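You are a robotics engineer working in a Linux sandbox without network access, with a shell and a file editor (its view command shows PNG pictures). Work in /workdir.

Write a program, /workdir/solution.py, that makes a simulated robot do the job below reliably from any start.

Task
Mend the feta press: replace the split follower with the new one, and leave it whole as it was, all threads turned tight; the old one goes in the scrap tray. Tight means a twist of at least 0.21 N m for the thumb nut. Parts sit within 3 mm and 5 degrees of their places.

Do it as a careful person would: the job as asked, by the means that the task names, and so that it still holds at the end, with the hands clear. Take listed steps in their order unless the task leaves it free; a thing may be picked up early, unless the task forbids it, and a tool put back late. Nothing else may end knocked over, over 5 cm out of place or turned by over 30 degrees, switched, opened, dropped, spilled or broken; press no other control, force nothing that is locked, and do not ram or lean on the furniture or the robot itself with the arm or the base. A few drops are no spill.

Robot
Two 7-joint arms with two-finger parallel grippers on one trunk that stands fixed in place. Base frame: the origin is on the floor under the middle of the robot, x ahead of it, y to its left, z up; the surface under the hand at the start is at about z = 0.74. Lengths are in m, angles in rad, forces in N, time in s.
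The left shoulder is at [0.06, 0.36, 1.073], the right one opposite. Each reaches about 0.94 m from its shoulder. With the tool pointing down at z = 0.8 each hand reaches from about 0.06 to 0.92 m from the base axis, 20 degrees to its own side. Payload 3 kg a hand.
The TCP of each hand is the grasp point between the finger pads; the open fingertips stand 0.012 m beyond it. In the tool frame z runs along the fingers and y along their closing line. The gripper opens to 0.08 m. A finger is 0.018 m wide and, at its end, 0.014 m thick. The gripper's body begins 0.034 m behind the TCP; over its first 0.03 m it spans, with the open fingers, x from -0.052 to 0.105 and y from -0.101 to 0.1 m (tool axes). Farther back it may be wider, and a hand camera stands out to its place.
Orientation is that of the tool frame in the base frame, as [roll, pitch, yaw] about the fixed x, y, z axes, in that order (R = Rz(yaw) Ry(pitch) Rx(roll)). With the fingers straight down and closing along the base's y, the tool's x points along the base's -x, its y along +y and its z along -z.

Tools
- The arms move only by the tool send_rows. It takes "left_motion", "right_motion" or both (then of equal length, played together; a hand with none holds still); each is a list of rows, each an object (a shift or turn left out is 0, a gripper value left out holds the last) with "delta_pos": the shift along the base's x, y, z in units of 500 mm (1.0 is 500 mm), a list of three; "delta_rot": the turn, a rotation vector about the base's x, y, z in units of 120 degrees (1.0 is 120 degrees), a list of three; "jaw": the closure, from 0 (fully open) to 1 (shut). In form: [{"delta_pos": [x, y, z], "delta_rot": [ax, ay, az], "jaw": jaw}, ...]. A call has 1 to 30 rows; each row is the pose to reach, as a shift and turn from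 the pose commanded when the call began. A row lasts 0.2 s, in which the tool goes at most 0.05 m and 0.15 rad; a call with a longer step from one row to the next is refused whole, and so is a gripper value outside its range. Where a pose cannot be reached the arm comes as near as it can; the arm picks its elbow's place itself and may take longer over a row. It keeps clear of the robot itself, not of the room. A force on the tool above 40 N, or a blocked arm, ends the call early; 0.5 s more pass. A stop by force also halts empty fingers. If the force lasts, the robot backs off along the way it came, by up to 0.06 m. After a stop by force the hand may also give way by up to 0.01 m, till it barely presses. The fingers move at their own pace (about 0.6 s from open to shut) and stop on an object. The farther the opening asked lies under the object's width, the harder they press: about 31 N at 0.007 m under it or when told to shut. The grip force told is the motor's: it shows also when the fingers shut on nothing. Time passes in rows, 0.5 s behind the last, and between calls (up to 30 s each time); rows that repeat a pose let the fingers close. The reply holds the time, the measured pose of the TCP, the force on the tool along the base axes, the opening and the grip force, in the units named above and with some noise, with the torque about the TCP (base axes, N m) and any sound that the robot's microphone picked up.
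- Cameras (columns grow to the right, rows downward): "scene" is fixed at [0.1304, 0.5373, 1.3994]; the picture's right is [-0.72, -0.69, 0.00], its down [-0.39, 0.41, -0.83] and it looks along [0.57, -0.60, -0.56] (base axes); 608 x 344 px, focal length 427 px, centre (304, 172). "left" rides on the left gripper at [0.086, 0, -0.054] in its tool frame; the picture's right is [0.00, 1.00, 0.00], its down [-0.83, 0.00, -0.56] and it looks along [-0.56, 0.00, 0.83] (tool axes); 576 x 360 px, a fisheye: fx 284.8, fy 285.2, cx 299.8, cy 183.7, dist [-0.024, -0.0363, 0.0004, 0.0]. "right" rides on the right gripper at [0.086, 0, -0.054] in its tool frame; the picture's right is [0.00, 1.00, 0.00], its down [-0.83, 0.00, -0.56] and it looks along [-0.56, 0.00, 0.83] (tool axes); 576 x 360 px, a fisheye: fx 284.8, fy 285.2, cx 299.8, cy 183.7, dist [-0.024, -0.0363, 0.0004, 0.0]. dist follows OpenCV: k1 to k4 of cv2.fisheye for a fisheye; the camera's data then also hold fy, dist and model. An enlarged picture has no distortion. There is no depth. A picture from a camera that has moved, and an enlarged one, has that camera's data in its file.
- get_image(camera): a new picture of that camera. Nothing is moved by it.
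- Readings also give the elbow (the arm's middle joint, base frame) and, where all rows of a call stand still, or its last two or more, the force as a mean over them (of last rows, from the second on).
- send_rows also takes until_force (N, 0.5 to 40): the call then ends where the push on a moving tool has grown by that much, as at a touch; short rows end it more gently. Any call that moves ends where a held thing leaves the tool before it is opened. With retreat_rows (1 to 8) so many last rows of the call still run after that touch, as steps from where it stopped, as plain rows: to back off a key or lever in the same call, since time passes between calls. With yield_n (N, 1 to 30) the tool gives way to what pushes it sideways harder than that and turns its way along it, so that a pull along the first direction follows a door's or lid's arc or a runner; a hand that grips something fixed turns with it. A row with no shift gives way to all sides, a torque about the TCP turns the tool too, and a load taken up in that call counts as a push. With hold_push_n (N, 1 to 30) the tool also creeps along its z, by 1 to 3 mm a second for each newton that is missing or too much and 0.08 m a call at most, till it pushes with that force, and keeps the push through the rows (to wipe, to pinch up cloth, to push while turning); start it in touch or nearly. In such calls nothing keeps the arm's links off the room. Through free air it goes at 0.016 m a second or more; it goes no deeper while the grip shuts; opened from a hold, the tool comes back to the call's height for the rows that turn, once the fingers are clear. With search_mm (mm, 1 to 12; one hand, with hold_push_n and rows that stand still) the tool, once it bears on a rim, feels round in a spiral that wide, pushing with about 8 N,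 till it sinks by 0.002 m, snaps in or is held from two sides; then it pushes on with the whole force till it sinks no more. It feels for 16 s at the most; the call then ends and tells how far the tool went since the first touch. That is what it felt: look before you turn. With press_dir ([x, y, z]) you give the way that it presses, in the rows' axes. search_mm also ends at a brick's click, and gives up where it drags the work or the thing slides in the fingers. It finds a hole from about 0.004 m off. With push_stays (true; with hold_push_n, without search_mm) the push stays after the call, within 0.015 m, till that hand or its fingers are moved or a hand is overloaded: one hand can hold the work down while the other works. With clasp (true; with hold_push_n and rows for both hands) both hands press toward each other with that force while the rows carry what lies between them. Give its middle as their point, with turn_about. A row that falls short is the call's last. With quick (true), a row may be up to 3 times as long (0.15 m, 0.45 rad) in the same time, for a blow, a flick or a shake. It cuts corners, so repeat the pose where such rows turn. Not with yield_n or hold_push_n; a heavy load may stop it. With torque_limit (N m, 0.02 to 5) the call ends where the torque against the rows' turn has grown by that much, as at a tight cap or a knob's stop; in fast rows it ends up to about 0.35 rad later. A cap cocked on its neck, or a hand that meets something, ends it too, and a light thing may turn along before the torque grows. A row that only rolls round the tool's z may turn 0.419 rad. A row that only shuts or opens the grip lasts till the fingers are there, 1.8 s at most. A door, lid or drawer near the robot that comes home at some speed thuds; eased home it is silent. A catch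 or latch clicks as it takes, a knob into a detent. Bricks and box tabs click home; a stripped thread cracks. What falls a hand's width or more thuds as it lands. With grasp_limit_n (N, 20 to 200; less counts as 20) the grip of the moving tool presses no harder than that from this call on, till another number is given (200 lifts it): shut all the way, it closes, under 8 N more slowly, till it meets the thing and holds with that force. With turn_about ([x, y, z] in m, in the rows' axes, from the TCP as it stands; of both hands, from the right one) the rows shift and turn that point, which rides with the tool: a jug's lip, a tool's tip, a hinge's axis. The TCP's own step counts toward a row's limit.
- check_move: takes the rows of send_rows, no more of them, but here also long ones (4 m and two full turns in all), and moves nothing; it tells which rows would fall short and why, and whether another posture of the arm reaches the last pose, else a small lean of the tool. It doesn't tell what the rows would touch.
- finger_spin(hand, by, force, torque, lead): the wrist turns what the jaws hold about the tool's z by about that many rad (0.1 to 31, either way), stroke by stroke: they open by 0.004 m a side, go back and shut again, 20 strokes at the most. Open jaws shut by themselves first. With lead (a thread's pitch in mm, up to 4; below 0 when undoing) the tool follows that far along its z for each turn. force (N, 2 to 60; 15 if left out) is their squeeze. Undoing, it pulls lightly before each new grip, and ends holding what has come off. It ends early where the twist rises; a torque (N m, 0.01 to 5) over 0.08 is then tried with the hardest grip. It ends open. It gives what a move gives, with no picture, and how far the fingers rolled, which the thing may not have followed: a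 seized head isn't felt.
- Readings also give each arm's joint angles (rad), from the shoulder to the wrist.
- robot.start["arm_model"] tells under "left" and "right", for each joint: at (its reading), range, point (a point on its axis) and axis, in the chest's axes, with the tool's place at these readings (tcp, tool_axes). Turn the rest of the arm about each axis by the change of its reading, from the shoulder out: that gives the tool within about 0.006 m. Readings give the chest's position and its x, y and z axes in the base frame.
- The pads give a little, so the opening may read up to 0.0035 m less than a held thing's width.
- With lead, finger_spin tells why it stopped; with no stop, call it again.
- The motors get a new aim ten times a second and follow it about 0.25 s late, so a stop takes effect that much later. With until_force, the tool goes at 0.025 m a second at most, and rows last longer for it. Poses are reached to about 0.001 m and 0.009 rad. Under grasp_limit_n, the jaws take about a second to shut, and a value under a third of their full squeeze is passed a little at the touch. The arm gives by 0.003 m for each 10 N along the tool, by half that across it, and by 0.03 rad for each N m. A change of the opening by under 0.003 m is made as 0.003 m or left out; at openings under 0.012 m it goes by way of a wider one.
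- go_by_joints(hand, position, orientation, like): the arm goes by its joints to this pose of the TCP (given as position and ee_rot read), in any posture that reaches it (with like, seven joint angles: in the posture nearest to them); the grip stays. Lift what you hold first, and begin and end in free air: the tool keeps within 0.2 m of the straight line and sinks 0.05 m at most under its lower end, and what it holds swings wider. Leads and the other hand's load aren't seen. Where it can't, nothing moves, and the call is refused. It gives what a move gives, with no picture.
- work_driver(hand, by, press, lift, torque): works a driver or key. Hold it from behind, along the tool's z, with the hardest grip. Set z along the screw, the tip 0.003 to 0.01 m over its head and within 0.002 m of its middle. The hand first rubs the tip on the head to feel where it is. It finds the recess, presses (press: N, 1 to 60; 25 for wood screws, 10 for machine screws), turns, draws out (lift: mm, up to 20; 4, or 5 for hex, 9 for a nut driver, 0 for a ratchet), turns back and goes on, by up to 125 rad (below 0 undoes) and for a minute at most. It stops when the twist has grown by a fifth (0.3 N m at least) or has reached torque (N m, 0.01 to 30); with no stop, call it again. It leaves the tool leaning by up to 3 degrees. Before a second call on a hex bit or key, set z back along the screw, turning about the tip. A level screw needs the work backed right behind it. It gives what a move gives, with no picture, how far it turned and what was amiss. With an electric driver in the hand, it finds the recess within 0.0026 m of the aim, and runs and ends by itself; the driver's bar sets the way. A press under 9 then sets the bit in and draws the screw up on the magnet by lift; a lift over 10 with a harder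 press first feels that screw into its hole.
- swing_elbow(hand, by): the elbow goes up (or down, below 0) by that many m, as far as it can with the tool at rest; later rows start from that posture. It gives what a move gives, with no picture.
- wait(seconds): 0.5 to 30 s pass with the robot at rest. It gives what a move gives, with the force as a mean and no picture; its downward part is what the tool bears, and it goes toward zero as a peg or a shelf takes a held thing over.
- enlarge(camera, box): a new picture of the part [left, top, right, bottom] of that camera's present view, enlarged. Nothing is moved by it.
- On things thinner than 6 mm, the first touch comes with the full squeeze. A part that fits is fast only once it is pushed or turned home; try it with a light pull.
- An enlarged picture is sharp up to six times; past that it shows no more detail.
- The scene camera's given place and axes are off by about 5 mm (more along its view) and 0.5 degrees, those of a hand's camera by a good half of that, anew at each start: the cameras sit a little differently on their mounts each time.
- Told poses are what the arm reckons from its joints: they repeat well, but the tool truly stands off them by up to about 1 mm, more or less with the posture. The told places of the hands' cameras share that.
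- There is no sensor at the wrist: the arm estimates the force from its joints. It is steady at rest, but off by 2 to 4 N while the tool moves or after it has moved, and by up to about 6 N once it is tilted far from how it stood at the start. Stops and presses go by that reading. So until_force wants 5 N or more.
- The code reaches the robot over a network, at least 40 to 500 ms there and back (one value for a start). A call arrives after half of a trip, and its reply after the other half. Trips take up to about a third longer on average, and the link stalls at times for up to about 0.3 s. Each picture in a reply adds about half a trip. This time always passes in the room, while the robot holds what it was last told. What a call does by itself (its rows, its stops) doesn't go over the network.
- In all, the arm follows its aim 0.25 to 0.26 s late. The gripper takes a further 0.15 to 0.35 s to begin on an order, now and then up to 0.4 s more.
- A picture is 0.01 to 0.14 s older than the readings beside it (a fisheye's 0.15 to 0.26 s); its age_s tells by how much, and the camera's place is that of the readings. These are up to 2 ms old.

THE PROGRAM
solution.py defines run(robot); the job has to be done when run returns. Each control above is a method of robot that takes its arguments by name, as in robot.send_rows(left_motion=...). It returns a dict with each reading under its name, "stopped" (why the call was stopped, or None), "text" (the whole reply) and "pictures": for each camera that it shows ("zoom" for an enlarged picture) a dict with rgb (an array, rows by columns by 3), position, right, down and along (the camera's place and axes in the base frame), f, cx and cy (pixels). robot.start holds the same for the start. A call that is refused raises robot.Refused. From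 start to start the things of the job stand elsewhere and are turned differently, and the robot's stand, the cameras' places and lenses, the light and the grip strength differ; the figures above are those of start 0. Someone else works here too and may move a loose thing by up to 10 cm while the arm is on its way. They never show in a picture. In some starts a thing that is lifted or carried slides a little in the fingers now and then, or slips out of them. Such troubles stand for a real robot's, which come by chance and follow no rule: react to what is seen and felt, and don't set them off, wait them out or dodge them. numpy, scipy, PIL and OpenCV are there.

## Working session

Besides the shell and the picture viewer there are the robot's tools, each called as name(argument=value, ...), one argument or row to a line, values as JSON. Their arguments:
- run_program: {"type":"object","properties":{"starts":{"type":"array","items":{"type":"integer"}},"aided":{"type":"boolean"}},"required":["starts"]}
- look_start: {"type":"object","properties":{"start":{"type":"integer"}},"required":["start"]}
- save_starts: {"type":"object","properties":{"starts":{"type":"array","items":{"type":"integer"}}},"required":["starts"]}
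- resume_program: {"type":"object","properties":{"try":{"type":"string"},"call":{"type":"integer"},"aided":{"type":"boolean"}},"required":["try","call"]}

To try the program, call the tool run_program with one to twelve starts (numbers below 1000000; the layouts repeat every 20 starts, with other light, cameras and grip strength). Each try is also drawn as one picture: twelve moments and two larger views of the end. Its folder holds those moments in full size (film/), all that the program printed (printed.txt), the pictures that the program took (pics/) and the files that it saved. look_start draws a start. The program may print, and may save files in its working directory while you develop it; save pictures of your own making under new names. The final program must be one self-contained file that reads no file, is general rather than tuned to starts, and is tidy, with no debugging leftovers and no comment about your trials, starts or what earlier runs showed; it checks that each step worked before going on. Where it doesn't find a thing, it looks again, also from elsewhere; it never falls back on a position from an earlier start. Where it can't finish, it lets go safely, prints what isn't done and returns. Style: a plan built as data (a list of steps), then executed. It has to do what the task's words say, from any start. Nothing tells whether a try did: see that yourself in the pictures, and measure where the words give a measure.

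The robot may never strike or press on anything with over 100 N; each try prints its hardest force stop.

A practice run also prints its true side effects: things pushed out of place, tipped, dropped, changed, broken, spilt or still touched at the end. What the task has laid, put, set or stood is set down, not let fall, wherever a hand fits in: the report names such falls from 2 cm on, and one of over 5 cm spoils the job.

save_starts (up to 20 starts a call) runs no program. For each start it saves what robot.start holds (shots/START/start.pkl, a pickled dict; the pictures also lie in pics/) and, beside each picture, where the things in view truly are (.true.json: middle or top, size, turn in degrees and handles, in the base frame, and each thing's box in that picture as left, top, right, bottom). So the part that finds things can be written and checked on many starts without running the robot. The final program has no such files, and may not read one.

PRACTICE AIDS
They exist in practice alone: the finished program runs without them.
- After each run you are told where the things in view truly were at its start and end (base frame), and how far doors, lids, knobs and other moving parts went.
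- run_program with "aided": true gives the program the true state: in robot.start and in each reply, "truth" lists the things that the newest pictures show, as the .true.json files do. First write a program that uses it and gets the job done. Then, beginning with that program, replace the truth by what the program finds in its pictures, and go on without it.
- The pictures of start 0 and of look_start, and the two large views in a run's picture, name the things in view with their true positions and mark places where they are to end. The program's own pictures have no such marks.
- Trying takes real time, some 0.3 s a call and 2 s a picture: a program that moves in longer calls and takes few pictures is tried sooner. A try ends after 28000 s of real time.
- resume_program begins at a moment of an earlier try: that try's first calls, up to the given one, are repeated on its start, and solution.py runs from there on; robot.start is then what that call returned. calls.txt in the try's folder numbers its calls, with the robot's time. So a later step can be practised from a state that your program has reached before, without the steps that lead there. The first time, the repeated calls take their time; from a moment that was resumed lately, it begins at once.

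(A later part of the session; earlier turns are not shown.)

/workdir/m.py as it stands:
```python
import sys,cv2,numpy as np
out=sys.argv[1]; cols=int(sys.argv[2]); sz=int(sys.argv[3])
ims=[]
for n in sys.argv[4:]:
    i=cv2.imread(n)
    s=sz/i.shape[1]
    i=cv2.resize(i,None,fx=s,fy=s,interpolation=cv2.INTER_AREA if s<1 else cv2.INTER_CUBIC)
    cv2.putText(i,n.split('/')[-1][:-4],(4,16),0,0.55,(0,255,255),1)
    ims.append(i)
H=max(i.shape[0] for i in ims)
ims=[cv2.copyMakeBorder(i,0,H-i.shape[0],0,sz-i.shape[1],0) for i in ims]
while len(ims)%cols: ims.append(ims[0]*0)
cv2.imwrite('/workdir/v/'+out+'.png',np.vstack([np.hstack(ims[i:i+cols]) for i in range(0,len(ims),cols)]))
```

run_program(
  starts=[2,12,15,18],
  aided=true,
)

```text
start 2: the program crashed; ended at 3 s after 4 calls; force stops 0; side effects: none; picture: runs/008_start2/film.png
truly, at the start (base frame, m): press base middle [0.689, 0.029, 0.828], turned -95.0 degrees; cheese hoop middle [0.689, 0.029, 0.799], turned -95.0 degrees; new follower middle [0.678, -0.21, 0.794], turned 14.0 degrees; crossbar middle [0.689, 0.029, 0.867], turned -95.0 degrees; nylon spacer middle [0.695, 0.104, 0.885], turned -95.0 degrees; nylon spacer middle [0.683, -0.046, 0.885], turned -95.0 degrees; thumb nut middle [0.695, 0.104, 0.903], turned -95.0 degrees; thumb nut middle [0.683, -0.046, 0.903], turned -95.0 degrees; split follower middle [0.689, 0.029, 0.814], turned -95.0 degrees; feta scrap top [0.709, 0.235, 0.753], turned -88.0 degrees; press board middle [0.677, -0.021, 0.744], turned -88.0 degrees
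truly, at the end (base frame, m): press base middle [0.689, 0.029, 0.828], turned -95.0 degrees; cheese hoop middle [0.689, 0.029, 0.799], turned -95.0 degrees; new follower middle [0.678, -0.21, 0.794], turned 14.0 degrees; crossbar middle [0.689, 0.029, 0.867], turned -95.0 degrees; nylon spacer middle [0.695, 0.104, 0.885], turned -95.0 degrees; nylon spacer middle [0.683, -0.046, 0.885], turned -95.0 degrees; thumb nut middle [0.695, 0.104, 0.903], turned -95.0 degrees; thumb nut middle [0.683, -0.046, 0.903], turned -95.0 degrees; split follower middle [0.689, 0.029, 0.814], turned -95.0 degrees; feta scrap top [0.709, 0.235, 0.753], turned -88.0 degrees; scrap tray middle [0.709, 0.235, 0.761], turned -88.0 degrees
Traceback (most recent call last):
  File "solution.py", line 83, in run
    front=get('press board')['centre'][0]-0.13
          ~~~^^^^^^^^^^^^^^^
  File "solution.py", line 80, in <lambda>
    get=lambda n:[t for t in T if t['name']==n][0]
                 ~~~~~~~~~~~~~~~~~~~~~~~~~~~~~~^^^
IndexError: list index out of range

start 12: the program ran to its end; ended at 877 s after 272 calls; force stops 0; side effects: none; picture: runs/008_start12/film.png
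truly, at the start (base frame, m): press base middle [0.604, 0.161, 0.828], turned -83.0 degrees; cheese hoop middle [0.604, 0.161, 0.799], turned -83.0 degrees; new follower middle [0.659, -0.058, 0.794], turned -10.0 degrees; crossbar middle [0.604, 0.161, 0.867], turned -83.0 degrees; nylon spacer middle [0.595, 0.236, 0.885], turned -83.0 degrees; nylon spacer middle [0.613, 0.087, 0.885], turned -83.0 degrees; thumb nut middle [0.595, 0.236, 0.903], turned -83.0 degrees; thumb nut middle [0.613, 0.087, 0.903], turned -83.0 degrees; split follower middle [0.604, 0.161, 0.814], turned -83.0 degrees; feta scrap top [0.591, 0.347, 0.753], turned -85.0 degrees; scrap tray middle [0.591, 0.347, 0.761], turned -85.0 degrees; press board middle [0.571, 0.09, 0.744], turned -85.0 degrees
truly, at the end (base frame, m): press base middle [0.581, 0.2, 0.828], turned -117.0 degrees; cheese hoop middle [0.582, 0.199, 0.799], turned -119.0 degrees; new follower middle [0.574, 0.208, 0.827], turned 22.0 degrees; crossbar middle [0.718, 0.138, 0.748], turned -87.0 degrees; nylon spacer middle [0.632, 0.253, 0.779], turned -99.0 degrees; nylon spacer middle [0.677, 0.037, 0.759], turned -16.0 degrees; thumb nut middle [0.584, 0.268, 0.78], turned -88.0 degrees; thumb nut middle [0.554, 0.107, 0.777], turned 53.0 degrees; split follower middle [0.601, 0.387, 0.798], turned -41.0 degrees; feta scrap top [0.601, 0.386, 0.753], turned -96.0 degrees; scrap tray middle [0.601, 0.386, 0.761], turned -96.0 degrees; red t-shirt middle [0.668, -0.466, 0.772], its own corners (two of the hem, then the upper outer ends) [[0.589, -0.47, 0.741], [0.661, -0.462, 0.741], [0.717, -0.564, 0.741], [0.613, -0.389, 0.741]], the middle of its top edge [0.752, -0.488, 0.745], 20% lying open
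0.613, 0.085, 0.949] -75.0 0 d [ 0.  -0.7 -0.1]
STOP right t 733.6 p [0.6135, 0.0873, 0.9228] r [3.14, 0.004, -3.136] F [-1.7, 0.3, 0.8] w 0.0202 36.7 | stopped in row 5 (right hand): the force on the tool changed by as much as was asked; the commanded pose now lies on the row's line, as far along as the tool got
spacer on right t 734.8 p [0.6131, 0.086, 0.9229] r [3.14, 0.004, -3.136] F [-1.4, 0.3, 0.2] w 0.045 0.0 | 
   true nylon spacer [0.677, 0.037, 0.759] -16.0 90 d [  63.9  -49.6 -126. ]
   true nylon spacer [0.392, 0.312, 0.75] -82.0 0 d [1. 1. 0.]
grip nylon spacer left t 750.3 p [0.3919, 0.3122, 0.756] r [-3.141, 0.0, -3.139] F [0.3, 2.4, 2.8] w 0.0209 37.3 | 
   true nylon spacer [0.594, 0.236, 0.949] -59.0 0 d [-0.5  0.9  0.3]
spacer on left t 762.2 p [0.5951, 0.2347, 0.8845] r [-3.142, 0.0, -3.138] F [1.5, 3.9, 2.4] w 0.0446 0.1 | heard: thud
   true nylon spacer [0.595, 0.235, 0.779] -59.0 0 d [ 1.00e-01 -4.00e-01 -1.06e+02]
   true thumb nut [0.392, -0.058, 0.748] 68.0 0 d [1. 1. 0.]
grip thumb nut right t 778.3 p [0.3919, -0.0582, 0.7542] r [-3.14, 0.003, 3.141] F [-1.1, 1.0, 0.9] w 0.0292 37.2 | 
   true thumb nut [0.613, 0.086, 0.949] 68.0 0 d [ 0.5 -0.4 -0.3]
STOP right t 788.0 p [0.6123, 0.0868, 0.9216] r [-3.14, -0.002, 3.141] F [-0.2, -0.1, 0.3] w 0.0292 37.0 | stopped in row 10 (right hand): the force on the tool changed by as much as was asked; the commanded pose now lies on the row's line, as far along as the tool got
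spin right t 809.8 p [0.6123, 0.0875, 0.9194] r [3.138, -0.003, -1.047] F [-2.4, 1.0, 0.6] w 0.0 17.4 | heard: thud / fingers rolled: 1.047 / strokes: 1 / stopped: the grip shut on nothing
   true thumb nut [0.628, 0.074, 0.777] 91.0 180 d [  14.9  -12.6 -126. ]
   true thumb nut [0.38, 0.381, 0.748] -13.0 0 d [-11.   0.   0.]
grip thumb nut left t 826.6 p [0.3795, 0.3808, 0.7536] r [-3.142, 0.002, -3.138] F [-0.1, 2.7, 1.2] w 0.0306 36.9 | 
   true thumb nut [0.595, 0.236, 0.949] -13.0 0 d [0.2 0.7 0.9]
STOP left t 839.6 p [0.5947, 0.2344, 0.9135] r [-3.142, 0.0, -3.136] F [1.6, 3.5, -0.1] w 0.0292 36.7 | stopped in row 17 (left hand): the force on the tool changed by as much as was asked; the commanded pose now lies on the row's line, as far along as the tool got
spin left t 870.9 p [0.575, 0.235, 0.9153] r [3.14, 0.003, -1.529] F [0.3, 1.9, 0.6] w 0.0 24.9 | heard: thud / fingers rolled: 4.189 / strokes: 2 / stopped: the grip shut on nothing
   true thumb nut [0.584, 0.268, 0.78] -88.0 167 d [ -10.9   32.6 -123. ]

start 15: the program ran to its end; ended at 895 s after 275 calls; force stops 4, the hardest at 40 N; side effects: none; picture: runs/008_start15/film.png
truly, at the start (base frame, m): press base middle [0.579, -0.124, 0.828], turned -104.0 degrees; cheese hoop middle [0.579, -0.124, 0.799], turned -104.0 degrees; new follower middle [0.59, -0.341, 0.794], turned -154.0 degrees; crossbar middle [0.579, -0.124, 0.867], turned -104.0 degrees; nylon spacer middle [0.597, -0.052, 0.885], turned -104.0 degrees; nylon spacer middle [0.561, -0.197, 0.885], turned -104.0 degrees; thumb nut middle [0.597, -0.052, 0.903], turned -104.0 degrees; thumb nut middle [0.561, -0.197, 0.903], turned -104.0 degrees; split follower middle [0.579, -0.124, 0.814], turned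 -104.0 degrees; feta scrap top [0.615, 0.108, 0.753], turned -88.0 degrees; press board middle [0.584, -0.148, 0.744], turned -88.0 degrees; scrap tray middle [0.615, 0.108, 0.761], turned -88.0 degrees; press leaflet middle [0.849, -0.125, 0.873], turned -93.0 degrees
truly, at the end (base frame, m): press base middle [0.736, 0.191, 0.849], turned -32.0 degrees; cheese hoop middle [0.734, 0.19, 0.82], turned -31.0 degrees; new follower middle [0.599, -0.113, 0.794], turned -120.0 degrees; crossbar middle [0.741, 0.192, 0.888], turned -32.0 degrees; nylon spacer middle [0.678, 0.23, 0.907], turned -50.0 degrees; nylon spacer middle [0.479, -0.294, 0.759], turned 164.0 degrees; thumb nut middle [0.681, 0.23, 0.937], turned 118.0 degrees; thumb nut middle [0.561, -0.196, 0.757], turned -83.0 degrees; split follower middle [0.735, 0.19, 0.835], turned -33.0 degrees; feta scrap top [0.714, 0.196, 0.752], turned -118.0 degrees; red t-shirt middle [0.668, -0.615, 0.772], its own corners (two of the hem, then the upper outer ends) [[0.589, -0.62, 0.741], [0.661, -0.611, 0.741], [0.718, -0.714, 0.741], [0.613, -0.539, 0.741]], the middle of its top edge [0.752, -0.638, 0.745], 20% lying open; press board middle [0.584, -0.148, 0.744], turned -88.0 degrees
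 0.776] right t 825.8 p [0.5663, -0.198, 0.7781] r [-3.142, 0.0, -3.138] F [-0.2, 0.4, 0.4] w 0.0551 0.0 | stops so far: 3, the hardest at 40 N
STOP right t 827.6 p [0.5667, -0.1988, 0.7622] r [3.136, 0.005, -3.14] F [-0.8, -0.6, 1.5] w 0.0551 0.0 | stops so far: 3, the hardest at 40 N / stopped in row 5 (right hand): the force on the tool changed by as much as was asked; the commanded pose now lies on the row's line, as far along as the tool got
grip thumb nut right t 829.4 p [0.5667, -0.1987, 0.7623] r [3.136, 0.005, -3.138] F [-0.9, 0.2, 0.5] w 0.0292 30.6 | stops so far: 3, the hardest at 40 N
   true thumb nut [0.56, -0.196, 0.95] -23.0 1 d [-0.9  0.   1.2]
spin right t 858.3 p [0.5608, -0.1969, 0.9064] r [3.136, -0.002, -1.042] F [-0.4, -0.3, -0.2] w 0.0 22.6 | heard: thud / stops so far: 3, the hardest at 40 N / fingers rolled: 1.047 / strokes: 1 / stopped: the grip shut on nothing
   true thumb nut [0.561, -0.196, 0.757] -83.0 0 d [ 1.00e-01  8.00e-01 -1.46e+02]
SHORT [0.404 0.096 0.97 ] left t 867.9 p [0.4118, 0.1352, 0.9176] r [-3.14, -0.01, 3.14] F [-1.3, 0.6, 1.0] w 0.0547 0.0 | stops so far: 3, the hardest at 40 N
SHORT [0.404 0.096 0.806] left t 869.5 p [0.411, 0.1347, 0.7542] r [-3.14, -0.012, 3.138] F [-1.3, 0.5, 1.4] w 0.0547 0.1 | stops so far: 3, the hardest at 40 N
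   true thumb nut [0.561, -0.196, 0.757] -83.0 0 d [ 157. -292.    9.]
STOP left t 870.7 p [0.422, 0.116, 0.7526] r [3.141, -0.012, 3.14] F [0.2, -0.5, 0.9] w 0.0547 0.1 | stops so far: 4, the hardest at 40 N / stopped in row 2 (left hand): the force on the tool passed its limit at 40 N (the readings are from after the stop); the commanded pose is now the measured one
STOP left t 873.1 p [0.4357, 0.0835, 0.7522] r [3.138, -0.014, -3.14] F [-3.8, -0.5, 2.5] w 0.0544 0.0 | stops so far: 4, the hardest at 40 N / stopped in row 4 (left hand): the force on the tool changed by as much as was asked; the commanded pose now lies on the row's line, as far along as the tool got
grip thumb nut left t 875.1 p [0.4362, 0.0831, 0.7522] r [3.142, -0.009, 3.138] F [-0.4, 0.2, 0.4] w 0.0 24.1 | stops so far: 4, the hardest at 40 N
   true thumb nut [0.561, -0.196, 0.757] -83.0 0 d [ -36.  -144.1 -192.5]
spin left t 887.9 p [0.6332, 0.0926, 0.9101] r [-3.131, 0.002, 3.138] F [-0.4, 0.4, 1.1] w 0.0 23.7 | stops so far: 4, the hardest at 40 N / fingers rolled: 0.0 / strokes: 0 / stopped: the jaws are shut, and hold nothing
   true thumb nut [0.561, -0.196, 0.757] -83.0 0 d [ -36.1 -144.8 -146. ]

start 18: the program crashed; ended at 736 s after 231 calls; force stops 1, the hardest at 79 N; side effects: none; picture: runs/008_start18/film.png
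truly, at the start (base frame, m): press base middle [0.63, 0.034, 0.828], turned -114.0 degrees; cheese hoop middle [0.63, 0.034, 0.799], turned -114.0 degrees; new follower middle [0.65, -0.252, 0.794], turned -14.0 degrees; crossbar middle [0.63, 0.034, 0.867], turned -114.0 degrees; nylon spacer middle [0.66, 0.103, 0.885], turned -114.0 degrees; nylon spacer middle [0.6, -0.034, 0.885], turned -114.0 degrees; thumb nut middle [0.66, 0.103, 0.903], turned -114.0 degrees; thumb nut middle [0.6, -0.034, 0.903], turned -114.0 degrees; split follower middle [0.63, 0.034, 0.814], turned -114.0 degrees; feta scrap top [0.681, 0.246, 0.753], turned -91.0 degrees; press board middle [0.638, -0.008, 0.744], turned -91.0 degrees; red t-shirt middle [0.718, -0.515, 0.772], its own corners (two of the hem, then the upper outer ends) [[0.639, -0.52, 0.741], [0.711, -0.511, 0.741], [0.768, -0.614, 0.741], [0.663, -0.439, 0.741]], the middle of its top edge [0.802, -0.538, 0.745], 20% lying open; scrap tray middle [0.681, 0.246, 0.761], turned -91.0 degrees; press leaflet middle [0.895, -0.022, 0.873], turned -91.0 degrees
truly, at the end (base frame, m): press base middle [0.627, 0.026, 0.828], turned -112.0 degrees; cheese hoop middle [0.628, 0.028, 0.799], turned -114.0 degrees; new follower middle [0.628, 0.027, 0.814], turned 27.0 degrees; crossbar middle [0.468, 0.115, 0.748], turned -95.0 degrees; nylon spacer middle [0.499, 0.163, 0.75], turned -118.0 degrees; nylon spacer middle [0.395, -0.206, 0.75], turned -166.0 degrees; thumb nut middle [0.458, 0.254, 0.748], turned -112.0 degrees; thumb nut middle [0.439, -0.099, 0.748], turned 123.0 degrees; split follower middle [0.681, 0.245, 0.798], turned -31.0 degrees; feta scrap top [0.681, 0.246, 0.753], turned -91.0 degrees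; press leaflet middle [0.895, -0.022, 0.873], turned -91.0 degrees; press board middle [0.638, -0.008, 0.744], turned -91.0 degrees; scrap tray middle [0.681, 0.246, 0.761], turned -91.0 degrees; red t-shirt middle [0.718, -0.515, 0.772], its own corners (two of the hem, then the upper outer ends) [[0.639, -0.52, 0.741], [0.711, -0.511, 0.741], [0.768, -0.614, 0.741], [0.663, -0.439, 0.741]], the middle of its top edge [0.802, -0.538, 0.745], 20% lying open
 the hardest at 79 N / stopped in row 1 (left hand): the force on the tool passed its limit at 79 N (the readings are from after the stop); the commanded pose is now the measured one
STOP left t 721.0 p [0.4487, 0.1861, 0.7552] r [3.14, 0.002, 3.136] F [-3.6, -0.1, 0.0] w 0.0445 0.1 | stops so far: 1, the hardest at 79 N / stopped in row 19 (left hand): the force on the tool changed by as much as was asked; the commanded pose now lies on the row's line, as far along as the tool got
grip nylon spacer left t 722.7 p [0.4493, 0.187, 0.7551] r [3.141, 0.0, 3.14] F [-1.2, 0.3, -0.3] w 0.0 33.5 | stops so far: 1, the hardest at 79 N
   true nylon spacer [0.499, 0.163, 0.75] -118.0 0 d [-162.1   60.3 -199.2]
SHORT [0.82260525 0.04221591 0.928     ] left t 729.4 p [0.8036, 0.05, 0.9315] r [-3.14, 0.005, -3.134] F [0.9, -1.0, 0.6] w 0.0 33.1 | stops so far: 1, the hardest at 79 N
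SHORT [0.82260525 0.04221591 0.885     ] left t 733.0 p [0.8033, 0.0499, 0.8883] r [-3.14, 0.003, -3.134] F [0.2, 1.4, -0.3] w 0.0 33.0 | stops so far: 1, the hardest at 79 N
SHORT [0.82260525 0.04221591 0.885     ] left t 734.2 p [0.8033, 0.0499, 0.8884] r [-3.14, 0.003, -3.134] F [0.2, 1.5, -0.2] w 0.0452 0.0 | stops so far: 1, the hardest at 79 N
spacer on left t 734.2 p [0.8033, 0.0499, 0.8884] r [-3.14, 0.003, -3.134] F [0.2, 1.5, -0.2] w 0.0452 0.0 | stops so far: 1, the hardest at 79 N
SHORT [0.82260525 0.04221591 0.945     ] left t 735.4 p [0.8025, 0.0507, 0.9473] r [-3.138, 0.007, -3.135] F [-0.5, 0.9, -1.1] w 0.0452 0.1 | stops so far: 1, the hardest at 79 N
refused spacer_on -2 is not a number from 0 to 360
Traceback (most recent call last):
  File "solution.py", line 139, in run
    a.go(Z(stud[a]-d,0.928)); a.go(Z(stud[a]-d,0.885),step=0.003,until_force=8); a.go(jaw=jaw(0.045)); a.say('spacer on'); a.go(a.p+UP*0.06); near(a.snap('spacer_on',Z(stud[a],0.89),0.035),'nylon spacer',Z(stud[a],0.885)); rest(a)
                                                                                                                                              ~~~~^^^^^^^^^^^^^^^^^^^^^^^^^^^^^^^^^^^^^^^^^^^^^^^^^^^^^^^^^^^^^^^^^^^^^^^^^^^
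  File "solution.py", line 67, in near
    c=[t for t in T if t['name']==name]
                  ^
TypeError: 'NoneType' object is not iterable
```

```bash
cd /workdir; cat > pl.sh <<'E'
#!/bin/bash
sed -e 's/the force on the tool changed by as much as was asked.*/TOUCH/' -e 's/stops so far: [0-9]*, the hardest at [0-9]* N//' -e 's/ r \[[^]]*\]//' -e 's/(the readings.*//' $1/printed.txt | cut -c1-${2:-170}
E
chmod +x pl.sh; ./pl.sh runs/008_start12 | head -75; ls -l --time-style=full-iso runs/008_start*/film.png runs/008_start*/001*.pkl
```

```text
   true thumb nut [0.613, 0.087, 0.903] -83.0 0 d [-0.1  0.4  0. ]
grip thumb nut right t 34.4 p [0.6133, 0.0868, 0.909] F [-0.5, 0.8, 1.4] w 0.0313 36.9 | 
spin right t 104.7 p [0.6128, 0.0867, 0.912] F [-1.8, 1.9, -0.9] w 0.0482 0.0 | fingers rolled: -16.93 / strokes: 6
spin right t 171.1 p [0.6125, 0.0861, 0.9145] F [0.5, 1.4, 0.4] w 0.0454 0.1 | fingers rolled: -12.566 / strokes: 5
spin right t 218.5 p [0.6123, 0.0868, 0.9212] F [-0.9, 1.1, -1.4] w 0.0295 22.2 | fingers rolled: -9.425 / strokes: 4 / stopped: it has come off its thread and is still h
   true thumb nut [0.612, 0.086, 0.945] -42.0 1 d [-0.3 -0.5  0. ]
STOP right t 236.9 p [0.3919, -0.0579, 0.754] F [-0.6, 1.5, 2.0] w 0.0292 36.1 | stopped in row 9 (right hand): TOUCH
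put thumb nut right t 239.1 p [0.3909, -0.0592, 0.7538] F [-1.7, 1.7, 0.6] w 0.0554 0.0 | 
SHORT [ 0.3919 -0.0579  1.    ] right t 242.0 p [0.3903, -0.0593, 0.9998] F [-1.7, -0.2, -1.4] w 0.0554 0.1 | 
SHORT [ 0.45 -0.42  1.05] right t 244.9 p [0.4488, -0.4217, 1.0493] F [0.4, 1.7, 0.8] w 0.0554 0.0 | 
   true thumb nut [0.594, 0.235, 0.903] -83.0 0 d [-0.9 -0.4  0. ]
grip thumb nut left t 273.2 p [0.5937, 0.2347, 0.9087] F [1.9, -1.0, 2.9] w 0.0313 36.9 | 
spin left t 338.2 p [0.594, 0.2349, 0.9116] F [-0.1, 1.1, 0.9] w 0.0482 0.0 | fingers rolled: -14.137 / strokes: 6
spin left t 402.1 p [0.5936, 0.2358, 0.9142] F [1.6, 1.2, 0.4] w 0.0454 0.1 | fingers rolled: -12.566 / strokes: 5
spin left t 467.0 p [0.5932, 0.2355, 0.9172] F [2.5, 3.6, 0.6] w 0.0454 0.0 | fingers rolled: -12.566 / strokes: 5
spin left t 512.7 p [0.5778, 0.2485, 0.9243] F [0.7, 3.6, 0.3] w 0.0292 37.0 | fingers rolled: -6.283 / strokes: 5 / stopped: it has come off its thread and is still held
   true thumb nut [0.579, 0.238, 0.945] 79.0 0 d [  1.2 -10.6  -3.4]
STOP left t 531.0 p [0.3915, 0.3808, 0.7568] F [1.2, 1.4, 0.6] w 0.0292 36.8 | stopped in row 7 (left hand): TOUCH
put thumb nut left t 532.2 p [0.3915, 0.3808, 0.7568] F [1.2, 1.4, 1.2] w 0.0554 0.2 | 
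SHORT [0.6131402  0.08655904 0.97      ] right t 540.4 p [0.6114, 0.0854, 0.97] F [0.0, -0.6, 0.5] w 0.0454 0.2 | 
SHORT [0.6131402  0.08655904 0.957     ] right t 541.3 p [0.612, 0.085, 0.9561] F [-1.3, -0.3, 1.7] w 0.0454 0.1 | 
   true nylon spacer [0.605, 0.091, 0.885] -78.0 0 d [-8.1  4.4  0. ]
SHORT [0.605 0.091 0.891] right t 545.5 p [0.6039, 0.0894, 0.8905] F [-1.0, 1.1, 1.1] w 0.0454 0.0 | 
SHORT [0.605 0.091 0.891] right t 546.9 p [0.6039, 0.0894, 0.8905] F [-0.8, 1.2, 1.0] w 0.0205 36.7 | 
grip nylon spacer right t 546.9 p [0.6039, 0.0894, 0.8905] F [-0.8, 1.2, 1.0] w 0.0205 36.7 | 
   true nylon spacer [0.605, 0.089, 0.935] -76.0 0 d [ 1.1 -0.4  0.4]
SHORT [0.391 0.011 0.97 ] right t 552.2 p [0.3894, 0.0094, 0.9691] F [-0.8, 0.5, 1.1] w 0.0205 37.5 | 
SHORT [0.391 0.011 0.768] right t 554.2 p [0.3892, 0.0097, 0.7671] F [-0.9, 0.4, 0.8] w 0.0205 36.6 | 
STOP right t 556.9 p [0.3897, 0.0102, 0.7557] F [-1.3, 0.3, 0.9] w 0.0205 37.2 | stopped in row 10 (right hand): TOUCH
put nylon spacer right t 558.4 p [0.3897, 0.0102, 0.7557] F [-1.3, 0.3, 1.2] w 0.0446 0.1 | 
   true nylon spacer [0.578, 0.237, 0.885] -82.0 0 d [-16.9   1.6   0. ]
grip nylon spacer left t 573.7 p [0.5774, 0.2376, 0.8905] F [0.4, 2.8, 2.2] w 0.0209 36.9 | 
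   true nylon spacer [0.578, 0.238, 0.935] -82.0 0 d [0.8 0.5 0.6]
STOP left t 583.8 p [0.3908, 0.3114, 0.7554] F [-0.3, 1.7, 0.3] w 0.0209 37.4 | stopped in row 9 (left hand): TOUCH
put nylon spacer left t 585.1 p [0.3908, 0.3114, 0.7554] F [-0.3, 1.7, 0.4] w 0.045 0.0 | 
   true crossbar [0.592, 0.165, 0.867] -80.0 0 d [-12.   4.   0.]
grip crossbar left t 601.5 p [0.5917, 0.1655, 0.8754] F [-2.8, 1.5, 1.5] w 0.0317 37.4 | 
   true crossbar [0.592, 0.165, 0.937] -82.0 0 d [ 0.3 -0.4  0.2]
STOP left t 612.9 p [0.3911, 0.1608, 0.7563] F [-0.2, 1.0, 2.0] w 0.0313 37.0 | stopped in row 9 (left hand): TOUCH
put crossbar left t 614.2 p [0.3912, 0.1608, 0.7563] F [-0.4, 0.9, 2.5] w 0.0554 0.2 | 
   true split follower [0.592, 0.164, 0.814] -80.0 0 d [-12.   3. -16.]
grip split follower left t 632.6 p [0.5918, 0.1646, 0.8471] F [0.9, 4.0, 1.9] w 0.0292 37.2 | 
   true split follower [0.592, 0.164, 0.974] -80.0 0 d [ 0.5 -0.1  0.1]
   true scrap tray [0.591, 0.347, 0.761] -85.0 0 d [0. 0. 0.]
STOP left t 645.6 p [0.591, 0.3478, 0.8311] F [-0.6, 3.1, 1.1] w 0.0292 37.1 | stopped in row 9 (left hand): TOUCH
put split follower left t 646.9 p [0.591, 0.3478, 0.8311] F [-0.7, 2.9, 1.2] w 0.0554 0.1 | 
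   true new follower [0.659, -0.058, 0.794] -10.0 0 d [0. 0. 0.]
grip new follower right t 668.0 p [0.659, -0.0578, 0.8274] F [-0.7, -1.5, 3.6] w 0.0292 37.2 | 
   true new follower [0.659, -0.058, 0.973] -10.0 0 d [ 0.2  0.3 -0.8]
   true new follower [0.604, 0.161, 0.896] 55.0 0 d [ 0.   0.3 -0.6]
STOP right t 678.4 p [0.6038, 0.1609, 0.9074] F [-0.6, 1.0, 0.5] w 0.0292 36.8 | stopped in row 5 (right hand): TOUCH
follower in right t 679.8 p [0.6038, 0.161, 0.9074] F [-0.8, 1.0, 0.5] w 0.0554 0.5 | 
   true new follower [0.581, 0.166, 0.827] 61.0 26 d [-23.   5.  13.]
   true crossbar [0.391, 0.16, 0.748] -89.0 0 d [ 0. -1.  0.]
grip crossbar left t 699.0 p [0.3908, 0.1595, 0.7559] F [-0.4, 2.6, 1.9] w 0.0317 36.8 | 
   true crossbar [0.603, 0.162, 0.942] -83.0 0 d [-0.3  1.3 -0.6]
STOP left t 707.4 p [0.6043, 0.1591, 0.9232] F [-0.9, 1.9, 2.5] w 0.0313 36.7 | stopped in row 5 (left hand): TOUCH
bar on left t 708.8 p [0.6043, 0.1591, 0.9232] F [-1.0, 2.0, 2.9] w 0.0554 0.1 | 
   true crossbar [0.718, 0.138, 0.748] -87.0 0 d [ 114.  -23. -119.]
   true nylon spacer [0.391, 0.01, 0.75] -76.0 0 d [ 0. -1.  0.]
grip nylon spacer right t 725.0 p [0.3907, 0.0096, 0.7559] F [-0.2, 0.2, 0.1] w 0.0205 36.5 | 
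   true nylon spacer [0.613, 0.085, 0.949] -75.0 0 d [ 0.  -0.7 -0.1]
STOP right t 733.6 p [0.6135, 0.0873, 0.9228] F [-1.7, 0.3, 0.8] w 0.0202 36.7 | stopped in row 5 (right hand): TOUCH
spacer on right t 734.8 p [0.6131, 0.086, 0.9229] F [-1.4, 0.3, 0.2] w 0.045 0.0 | 
   true nylon spacer [0.677, 0.037, 0.759] -16.0 90 d [  63.9  -49.6 -126. ]
   true nylon spacer [0.392, 0.312, 0.75] -82.0 0 d [1. 1. 0.]
grip nylon spacer left t 750.3 p [0.3919, 0.3122, 0.756] F [0.3, 2.4, 2.8] w 0.0209 37.3 | 
   true nylon spacer [0.594, 0.236, 0.949] -59.0 0 d [-0.5  0.9  0.3]
spacer on left t 762.2 p [0.5951, 0.2347, 0.8845] F [1.5, 3.9, 2.4] w 0.0446 0.1 | heard: thud
   true nylon spacer [0.595, 0.235, 0.779] -59.0 0 d [ 1.00e-01 -4.00e-01 -1.06e+02]
   true thumb nut [0.392, -0.058, 0.748] 68.0 0 d [1. 1. 0.]
grip thumb nut right t 778.3 p [0.3919, -0.0582, 0.7542] F [-1.1, 1.0, 0.9] w 0.0292 37.2 | 
   true thumb nut [0.613, 0.086, 0.949] 68.0 0 d [ 0.5 -0.4 -0.3]
STOP right t 788.0 p [0.6123, 0.0868, 0.9216] F [-0.2, -0.1, 0.3] w 0.0292 37.0 | stopped in row 10 (right hand): TOUCH
spin right t 809.8 p [0.6123, 0.0875, 0.9194] F [-2.4, 1.0, 0.6] w 0.0 17.4 | heard: thud / fingers rolled: 1.047 / strokes: 1 / stopped: the grip shut on nothing
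-rw-r--r-- 1 agent agent  624465 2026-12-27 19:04:11.761066975 +0000 runs/008_start12/001_l_survey.pkl
-rw-r--r-- 1 agent agent 1755377 1970-01-01 00:00:00.000000000 +0000 runs/008_start12/film.png
-rw-r--r-- 1 agent agent  624465 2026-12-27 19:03:47.081869739 +0000 runs/008_start15/001_l_survey.pkl
-rw-r--r-- 1 agent agent 1682073 1970-01-01 00:00:00.000000000 +0000 runs/008_start15/film.png
-rw-r--r-- 1 agent agent  624465 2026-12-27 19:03:59.182970173 +0000 runs/008_start18/001_l_survey.pkl
-rw-r--r-- 1 agent agent 1581929 1970-01-01 00:00:00.000000000 +0000 runs/008_start18/film.png
-rw-r--r-- 1 agent agent  624340 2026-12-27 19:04:04.127593899 +0000 runs/008_start2/001_l_survey.pkl
-rw-r--r-- 1 agent agent 1056822 1970-01-01 00:00:00.000000000 +0000 runs/008_start2/film.png
```

```bash
cd /workdir; ./pl.sh runs/008_start15 150 | grep -v SHORT | head -32; echo; ./pl.sh runs/008_start18 150| grep -v SHORT | head -62
```

```text
   true thumb nut [0.561, -0.197, 0.903] -104.0 0 d [ 0.1 -0.2  0. ]
grip thumb nut right t 28.0 p [0.561, -0.198, 0.9089] F [-0.4, 1.1, -0.3] w 0.0306 31.3 | 
spin right t 95.2 p [0.5607, -0.1978, 0.9119] F [-0.1, 2.5, -0.4] w 0.0473 0.0 | fingers rolled: -16.755 / strokes: 6
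spin right t 157.4 p [0.5612, -0.1977, 0.9147] F [0.1, 0.3, -2.1] w 0.0452 0.0 | fingers rolled: -12.217 / strokes: 5
spin right t 220.6 p [0.5616, -0.1989, 0.9172] F [-0.8, 0.3, -1.3] w 0.0456 0.1 | fingers rolled: -12.566 / strokes: 5
spin right t 249.9 p [0.5605, -0.1956, 0.9158] F [1.0, 0.9, -1.3] w 0.0 24.5 | fingers rolled: -2.356 / strokes: 2 / stopped: the grip shut on nothing
   true thumb nut [0.582, -0.211, 0.91] -43.0 0 d [ 21.8 -14.7 -29.6]
STOP right t 262.5 p [0.4046, -0.3444, 0.7525] F [-0.1, 1.2, 4.1] w 0.0 24.6 | stopped in row 9 (right hand): TOUCH
put thumb nut right t 263.7 p [0.4046, -0.3443, 0.7525] F [-0.2, 0.4, 3.0] w 0.0554 0.0 | 
   true thumb nut [0.599, -0.061, 0.903] -96.0 0 d [ 1.9 -9.8  0. ]
grip thumb nut left t 292.3 p [0.5991, -0.0609, 0.9092] F [-0.4, 0.0, 1.6] w 0.0313 31.4 | 
spin left t 357.1 p [0.5983, -0.0598, 0.9123] F [0.2, 0.1, -1.1] w 0.0483 0.0 | fingers rolled: -14.137 / strokes: 6
spin left t 419.7 p [0.5981, -0.0603, 0.9165] F [-1.2, 0.4, 0.3] w 0.0452 0.1 | fingers rolled: -12.566 / strokes: 5
spin left t 483.0 p [0.5983, -0.0595, 0.9188] F [0.0, 0.1, 0.6] w 0.0452 0.1 | fingers rolled: -12.392 / strokes: 5
spin left t 552.6 p [0.5937, -0.0577, 0.921] F [-2.0, -0.2, 0.5] w 0.0452 0.1 | fingers rolled: -7.959 / strokes: 7
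spin left t 597.5 p [0.5925, -0.0572, 0.9241] F [-1.0, 0.1, 0.9] w 0.0 24.6 | fingers rolled: -6.667 / strokes: 3 / stopped: the grip shut on nothing
   true thumb nut [0.568, -0.055, 0.91] 88.0 0 d [-24.    1.9 -37.3]
STOP left t 611.2 p [0.4039, 0.0955, 0.752] F [-0.5, 0.5, 1.9] w 0.0 24.1 | stopped in row 10 (left hand): TOUCH
put thumb nut left t 612.4 p [0.4033, 0.0961, 0.7523] F [-0.4, 0.4, 1.0] w 0.0554 0.1 | 
   true nylon spacer [0.585, -0.204, 0.885] -51.0 0 d [24.1 -7.2  0. ]
grip nylon spacer right t 626.1 p [0.5847, -0.2048, 0.8909] F [0.8, -0.1, -0.2] w 0.0211 31.1 | 
   true nylon spacer [0.585, -0.204, 0.935] -51.0 0 d [ 0.3  0.9 -0.1]
STOP right t 634.5 p [0.404, -0.2749, 0.7558] F [0.7, 0.2, 1.4] w 0.0211 31.2 | stopped in row 9 (right hand): TOUCH
put nylon spacer right t 635.6 p [0.404, -0.2749, 0.7558] F [0.6, 0.3, 1.7] w 0.0452 0.1 | 
   true nylon spacer [0.567, -0.055, 0.885] -89.0 0 d [-30.1  -3.8   0. ]
grip nylon spacer left t 649.1 p [0.5668, -0.0542, 0.8914] F [0.6, 0.9, 1.0] w 0.0214 30.6 | 
   true nylon spacer [0.567, -0.054, 0.934] -89.0 3 d [ 0.6 -0.2 -0.8]
STOP left t 655.5 p [0.4034, 0.0315, 0.9167] F [-3.1, 2.3, -6.6] w 0.0207 31.0 |  / stopped in row 4 (left hand): the force on the tool passed its lim
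STOP left t 656.5 p [0.4031, 0.032, 0.9176] F [-1.9, 2.7, -8.2] w 0.0204 30.8 |  / stopped in row 2 (left hand): TOUCH
put nylon spacer left t 659.5 p [0.4035, 0.0333, 0.9167] F [0.2, -0.5, 0.5] w 0.0456 0.1 | 
   true crossbar [0.402, -0.02, 0.864] -77.0 7 d [-177.  104.   -3.]
grip crossbar right t 674.4 p [0.4011, -0.0198, 0.8751] F [0.0, -0.5, 2.0] w 0.0428 30.3 | 

   true thumb nut [0.6, -0.034, 0.903] -114.0 0 d [0.5 0.5 0. ]
grip thumb nut right t 28.4 p [0.5997, -0.0341, 0.9092] F [0.3, -0.2, 0.3] w 0.0293 43.9 | 
spin right t 97.1 p [0.5995, -0.0338, 0.9126] F [0.7, -1.2, -1.2] w 0.0452 0.0 | fingers rolled: -16.93 / strokes: 6
spin right t 160.9 p [0.5989, -0.034, 0.9159] F [1.2, -0.3, -1.1] w 0.0452 0.2 | fingers rolled: -12.566 / strokes: 5
spin right t 225.9 p [0.5988, -0.0343, 0.9182] F [1.0, -0.6, 0.8] w 0.0452 0.0 | fingers rolled: -12.566 / strokes: 5
spin right t 269.5 p [0.5994, -0.0384, 0.9198] F [1.7, -1.0, 0.2] w 0.0452 0.1 | fingers rolled: -4.381 / strokes: 4 / stopped: it turns too hard, or 
   true thumb nut [0.601, -0.038, 0.91] 142.0 0 d [  1.9   0.6 -34.3]
STOP right t 284.1 p [0.4579, -0.1856, 0.7524] F [1.1, -1.0, 0.8] w 0.0452 0.1 | stopped in row 10 (right hand): TOUCH
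put thumb nut right t 285.3 p [0.4579, -0.1856, 0.7524] F [1.0, -0.9, 0.9] w 0.0551 0.1 | 
   true thumb nut [0.658, 0.101, 0.903] -112.0 0 d [-2.5 -1.5  0. ]
grip thumb nut left t 314.3 p [0.6584, 0.1008, 0.9089] F [2.1, -1.1, -0.2] w 0.0293 44.3 | 
spin left t 377.8 p [0.6574, 0.1011, 0.9113] F [0.3, 0.7, 0.0] w 0.0452 0.1 | fingers rolled: -13.963 / strokes: 5
spin left t 441.4 p [0.6569, 0.1013, 0.9139] F [0.4, 0.1, 0.2] w 0.0452 0.1 | fingers rolled: -12.566 / strokes: 5
spin left t 503.1 p [0.6567, 0.1017, 0.9207] F [1.2, -0.8, -1.4] w 0.0293 22.4 | fingers rolled: -12.566 / strokes: 5 / stopped: it has come off its t
   true thumb nut [0.657, 0.101, 0.946] -32.0 0 d [ 0.2 -0.5  1.6]
STOP left t 518.9 p [0.4579, 0.2541, 0.7531] F [-1.2, -0.6, 0.5] w 0.0293 43.3 | stopped in row 9 (left hand): TOUCH
put thumb nut left t 520.1 p [0.4579, 0.2541, 0.7531] F [-1.0, -0.6, 0.4] w 0.0551 0.0 | 
   true nylon spacer [0.602, -0.037, 0.885] -97.0 0 d [ 2.5 -2.5  0. ]
grip nylon spacer right t 532.6 p [0.6015, -0.0373, 0.8907] F [1.1, -1.1, -0.4] w 0.0209 43.9 | 
   true nylon spacer [0.602, -0.037, 0.936] -97.0 0 d [ 0.  -0.1  0.4]
STOP right t 542.1 p [0.4586, -0.1156, 0.7558] F [0.6, 0.0, 1.5] w 0.0209 44.5 | stopped in row 9 (right hand): TOUCH
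put nylon spacer right t 544.1 p [0.4581, -0.1164, 0.7556] F [0.5, 0.4, 0.9] w 0.0448 0.0 | 
   true nylon spacer [0.654, 0.096, 0.885] -115.0 0 d [-6.5 -6.5  0. ]
grip nylon spacer left t 557.5 p [0.6542, 0.0955, 0.8907] F [0.5, 0.3, 1.7] w 0.0198 44.4 | 
   true nylon spacer [0.654, 0.095, 0.935] -114.0 0 d [-0.2 -0.7  0.1]
STOP left t 567.2 p [0.4592, 0.1833, 0.7559] F [-1.4, -0.9, 0.7] w 0.0198 44.3 | stopped in row 9 (left hand): TOUCH
put nylon spacer left t 569.1 p [0.4582, 0.1838, 0.7558] F [-0.9, -1.5, 0.4] w 0.0448 0.0 | 
   true crossbar [0.627, 0.025, 0.867] -112.0 0 d [-3. -9.  0.]
grip crossbar left t 584.3 p [0.6265, 0.0254, 0.8749] F [-0.6, -1.6, 0.4] w 0.0315 44.2 | 
   true crossbar [0.626, 0.026, 0.937] -113.0 0 d [0.5 0.8 0.3]
STOP left t 593.8 p [0.4488, 0.0347, 0.756] F [1.2, 0.6, -0.5] w 0.0312 43.9 | stopped in row 9 (left hand): TOUCH
put crossbar left t 594.9 p [0.4488, 0.0347, 0.7559] F [1.2, 0.5, -0.2] w 0.0555 0.0 | 
   true split follower [0.628, 0.026, 0.814] -112.0 0 d [ -2.  -8. -16.]
grip split follower left t 611.2 p [0.6279, 0.0262, 0.8471] F [0.0, 0.4, 0.4] w 0.0293 43.8 | 
   true split follower [0.628, 0.026, 0.974] -112.0 0 d [-0.1  0.1  0. ]
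   true scrap tray [0.681, 0.246, 0.761] -91.0 0 d [0. 0. 0.]
STOP left t 623.4 p [0.6818, 0.2455, 0.831] F [0.5, 0.1, 0.6] w 0.0293 43.9 | stopped in row 10 (left hand): TOUCH
put split follower left t 624.6 p [0.6818, 0.2455, 0.831] F [0.3, 0.2, 0.3] w 0.0555 0.0 | 
   true new follower [0.65, -0.252, 0.794] -14.0 0 d [0. 0. 0.]
grip new follower right t 644.0 p [0.6486, -0.2527, 0.827] F [1.7, -2.1, -0.3] w 0.0293 44.2 | 
   true new follower [0.65, -0.253, 0.975] -14.0 1 d [ 1.2 -0.2  0.9]
   true new follower [0.63, 0.034, 0.897] 19.0 1 d [0.9 0.4 0.4]
STOP right t 654.0 p [0.6286, 0.033, 0.9061] F [0.8, -1.8, 0.1] w 0.0293 44.0 | stopped in row 5 (right hand): TOUCH
follower in right t 655.1 p [0.6286, 0.0331, 0.9061] F [0.8, -1.7, 0.1] w 0.0555 0.2 | 
   true new follower [0.627, 0.024, 0.814] 27.0 0 d [ -3. -10.   0.]
   true crossbar [0.417, 0.084, 0.748] -88.0 0 d [-33.  50.   0.]
STOP left t 670.2 p [0.4166, 0.0846, 0.768] F [0.1, -1.6, -0.3] w 0.0555 0.1 | stopped in row 4 (left hand): TOUCH
grip crossbar left t 671.6 p [0.4165, 0.0846, 0.768] F [0.2, -1.5, -0.8] w 0.0 33.8 | 
   true crossbar [0.4, 0.11, 0.748] -88.0 0 d [-229.6   76.2 -193.6]
bar on left t 684.8 p [0.7719, -0.0128, 0.8754] F [0.5, -0.2, -0.1] w 0.0555 0.0 | 
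   true crossbar [0.4, 0.11, 0.748] -88.0 0 d [-230.   76. -119.]
   true nylon spacer [0.458, -0.116, 0.75] -97.0 0 d [ 0. -0.  0.]
grip nylon spacer right t 698.8 p [0.4576, -0.1161, 0.7557] F [1.5, -0.3, -0.7] w 0.0209 43.5 | 
   true nylon spacer [0.599, -0.035, 0.949] -97.0 0 d [ 0.5 -0.2  0.5]
STOP right t 705.8 p [0.5985, -0.0342, 0.9231] F [2.6, -2.0, -1.1] w 0.0209 43.7 | stopped in row 5 (right hand): TOUCH
spacer on right t 707.0 p [0.5985, -0.0341, 0.923] F [2.5, -1.4, -1.5] w 0.0448 0.2 | 
   true nylon spacer [0.378, -0.169, 0.754] -130.0 108 d [-221.5 -134.5 -131. ]
   true nylon spacer [0.459, 0.183, 0.75] -114.0 0 d [ 1. -1.  0.]
STOP left t 716.6 p [0.3694, 0.2128, 0.7522] F [-0.7, -0.7, 1.0] w 0.0445 0.0 |  / stopped in row 1 (left hand): the force on the tool passed its limi
STOP left t 721.0 p [0.4487, 0.1861, 0.7552] F [-3.6, -0.1, 0.0] w 0.0445 0.1 |  / stopped in row 19 (left hand): TOUCH
grip nylon spacer left t 722.7 p [0.4493, 0.187, 0.7551] F [-1.2, 0.3, -0.3] w 0.0 33.5 | 
   true nylon spacer [0.499, 0.163, 0.75] -118.0 0 d [-162.1   60.3 -199.2]
```

```bash
cd /workdir; ls -l --time-style=full-iso runs/008_start12/*.pkl | awk '{print substr($7,1,8),$9}' | sed 's/runs.008_start12.//' | paste - - - - | head -30
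```

```text
19:04:11 001_l_survey.pkl	19:04:17 002_r_survey.pkl	19:04:30 003_r_calib.pkl	19:04:42 004_r_calib.pkl
19:04:50 005_r_calib.pkl	19:04:59 006_r_calib.pkl	19:05:13 007_r_calib.pkl	19:05:22 008_r_nut_wide.pkl
19:05:25 009_r_nut_look.pkl	19:13:12 010_r_nut_held.pkl	19:14:10 011_l_calib.pkl	19:14:17 012_l_calib.pkl
19:14:24 013_l_calib.pkl	19:14:31 014_l_calib.pkl	19:14:39 015_l_calib.pkl	19:14:46 016_l_nut_wide.pkl
19:14:49 017_l_nut_look.pkl	19:23:11 018_l_nut_held.pkl	19:23:56 019_r_spacer_wide.pkl	19:23:58 020_r_spacer_look.pkl
19:24:12 021_r_spacer_held.pkl	19:24:44 022_l_spacer_wide.pkl	19:24:46 023_l_spacer_look.pkl	19:25:01 024_l_spacer_held.pkl
19:25:32 025_l_crossbar_wide.pkl	19:25:34 026_l_crossbar_look.pkl	19:25:44 027_l_bar_scene.pkl	19:25:53 028_l_crossbar_held.pkl
19:25:55 029_l_bar_held_wide.pkl	19:26:28 030_l_follower_wide.pkl	19:26:31 031_l_follower_look.pkl	19:26:41 032_l_fol_scene.pkl
19:26:52 033_l_follower_held.pkl	19:26:55 034_l_old_held_wide.pkl	19:27:03 035_l_tray_wide.pkl	19:27:19 036_l_tray_done.pkl
19:27:31 037_r_hoop_wide.pkl	19:27:33 038_r_hoop.pkl	19:27:42 039_r_follower_wide.pkl	19:27:44 040_r_follower_look.pkl
19:28:01 041_r_follower_held.pkl	19:28:13 042_r_hoop_held_wide.pkl	19:28:16 043_r_follower_held.pkl	19:28:31 044_r_new_in.pkl
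19:28:42 045_l_studs_wide.pkl	19:28:49 046_l_crossbar_wide.pkl	19:28:52 047_l_crossbar_look.pkl	19:29:14 048_l_crossbar_held.pkl
19:29:16 049_l_bar_over_wide.pkl	19:29:29 050_l_bar_on.pkl	19:29:44 051_r_spacer_wide.pkl	19:29:46 052_r_spacer_look.pkl
19:30:04 053_r_stud.pkl	19:30:06 054_r_spacer_held.pkl	19:30:19 055_r_spacer_on.pkl	19:30:33 056_l_spacer_wide.pkl
19:30:36 057_l_spacer_look.pkl	19:30:56 058_l_stud.pkl	19:30:59 059_l_spacer_held.pkl	19:31:15 060_l_spacer_on.pkl
19:31:28 061_r_nut_wide.pkl	19:31:31 062_r_nut_look.pkl	19:31:53 063_r_stud2.pkl	19:31:56 064_r_nut_held.pkl
19:32:47 065_r_nut_on.pkl	19:33:00 066_l_nut_wide.pkl	19:33:02 067_l_nut_look.pkl	19:33:23 068_l_stud2.pkl
19:33:25 069_l_nut_held.pkl	19:34:48 070_l_nut_on.pkl		
```

```bash
cd /workdir; grep -n -E "SHORT|STOP left t 7|spin" runs/008_start18/printed.txt | cut -c1-260 | sed 's/stops so far.*//' | head -30; python3 m.py a 3 600 runs/008_start12/{027*,032*,028*,029*,033*,037*}.jpg
```

```text
3:spin right t 97.1 p [0.5995, -0.0338, 0.9126] r [3.141, 0.007, 1.227] F [0.7, -1.2, -1.2] w 0.0452 0.0 | fingers rolled: -16.93 / strokes: 6
4:spin right t 160.9 p [0.5989, -0.034, 0.9159] r [3.131, 0.004, 1.234] F [1.2, -0.3, -1.1] w 0.0452 0.2 | fingers rolled: -12.566 / strokes: 5
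5:spin right t 225.9 p [0.5988, -0.0343, 0.9182] r [-3.14, 0.005, 1.243] F [1.0, -0.6, 0.8] w 0.0452 0.0 | fingers rolled: -12.566 / strokes: 5
6:spin right t 269.5 p [0.5994, -0.0384, 0.9198] r [3.14, -0.004, 0.056] F [1.7, -1.0, 0.2] w 0.0452 0.1 | fingers rolled: -4.381 / strokes: 4 / stopped: it turns too hard, or the strokes slip, at about 0.90 N m
12:spin left t 377.8 p [0.6574, 0.1011, 0.9113] r [-3.14, -0.003, -1.74] F [0.3, 0.7, 0.0] w 0.0452 0.1 | fingers rolled: -13.963 / strokes: 5
13:spin left t 441.4 p [0.6569, 0.1013, 0.9139] r [-3.14, 0.007, -1.735] F [0.4, 0.1, 0.2] w 0.0452 0.1 | fingers rolled: -12.566 / strokes: 5
14:spin left t 503.1 p [0.6567, 0.1017, 0.9207] r [3.131, 0.0, -1.731] F [1.2, -0.8, -1.4] w 0.0293 22.4 | fingers rolled: -12.566 / strokes: 5 / stopped: it has come off its thread and is still held
50:SHORT [ 0.8596 -0.0422  0.93  ] left t 678.6 p [0.7723, -0.0126, 0.9374] r [-3.141, 0.007, 1.154] F [0.1, -0.2, -0.5] w 0.0 33.5 | 
51:SHORT [ 0.8596 -0.0422  0.868 ] left t 683.4 p [0.7719, -0.0128, 0.8757] r [-3.141, 0.007, 1.154] F [0.8, -0.4, -0.1] w 0.0 34.3 | 
52:SHORT [ 0.8596 -0.0422  0.868 ] left t 684.8 p [0.7719, -0.0128, 0.8754] r [-3.141, 0.007, 1.154] F [0.5, -0.2, -0.1] w 0.0555 0.0 | 
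54:SHORT [ 0.8596 -0.0422  0.948 ] left t 686.0 p [0.7703, -0.0121, 0.9556] r [3.14, 0.007, 1.154] F [-0.8, -1.5, -0.6] w 0.0555 0.1 | 
56:SHORT [ 0.8596 -0.0422  1.    ] left t 687.0 p [0.7703, -0.012, 0.9551] r [-3.141, 0.005, 1.154] F [-0.6, -1.6, -0.4] w 0.0555 0.0 | 
57:SHORT [0.45 0.42 1.05] left t 691.4 p [0.3608, 0.4493, 1.0043] r [-3.14, 0.007, -3.14] F [1.1, -0.2, -0.8] w 0.0555 0.0 | 
64:SHORT [0.458 0.184 0.97 ] left t 713.8 p [0.3682, 0.2136, 0.9249] r [3.136, 0.004, 3.141] F [0.3, 0.2, 1.0] w 0.0445 0.0 | 
65:SHORT [0.458 0.184 0.81 ] left t 715.3 p [0.3682, 0.2136, 0.7653] r [3.14, 0.004, 3.14] F [1.0, -0.8, 0.4] w 0.0445 0.1 | 
67:STOP left t 716.6 p [0.3694, 0.2128, 0.7522] r [3.14, 0.002, 3.14] F [-0.7, -0.7, 1.0] w 0.0445 0.0 | 
68:STOP left t 721.0 p [0.4487, 0.1861, 0.7552] r [3.14, 0.002, 3.136] F [-3.6, -0.1, 0.0] w 0.0445 0.1 | 
71:SHORT [0.82260525 0.04221591 0.928     ] left t 729.4 p [0.8036, 0.05, 0.9315] r [-3.14, 0.005, -3.134] F [0.9, -1.0, 0.6] w 0.0 33.1 | 
72:SHORT [0.82260525 0.04221591 0.885     ] left t 733.0 p [0.8033, 0.0499, 0.8883] r [-3.14, 0.003, -3.134] F [0.2, 1.4, -0.3] w 0.0 33.0 | 
73:SHORT [0.82260525 0.04221591 0.885     ] left t 734.2 p [0.8033, 0.0499, 0.8884] r [-3.14, 0.003, -3.134] F [0.2, 1.5, -0.2] w 0.0452 0.0 | 
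75:SHORT [0.82260525 0.04221591 0.945     ] left t 735.4 p [0.8025, 0.0507, 0.9473] r [-3.138, 0.007, -3.135] F [-0.5, 0.9, -1.1] w 0.0452 0.1 | 
```

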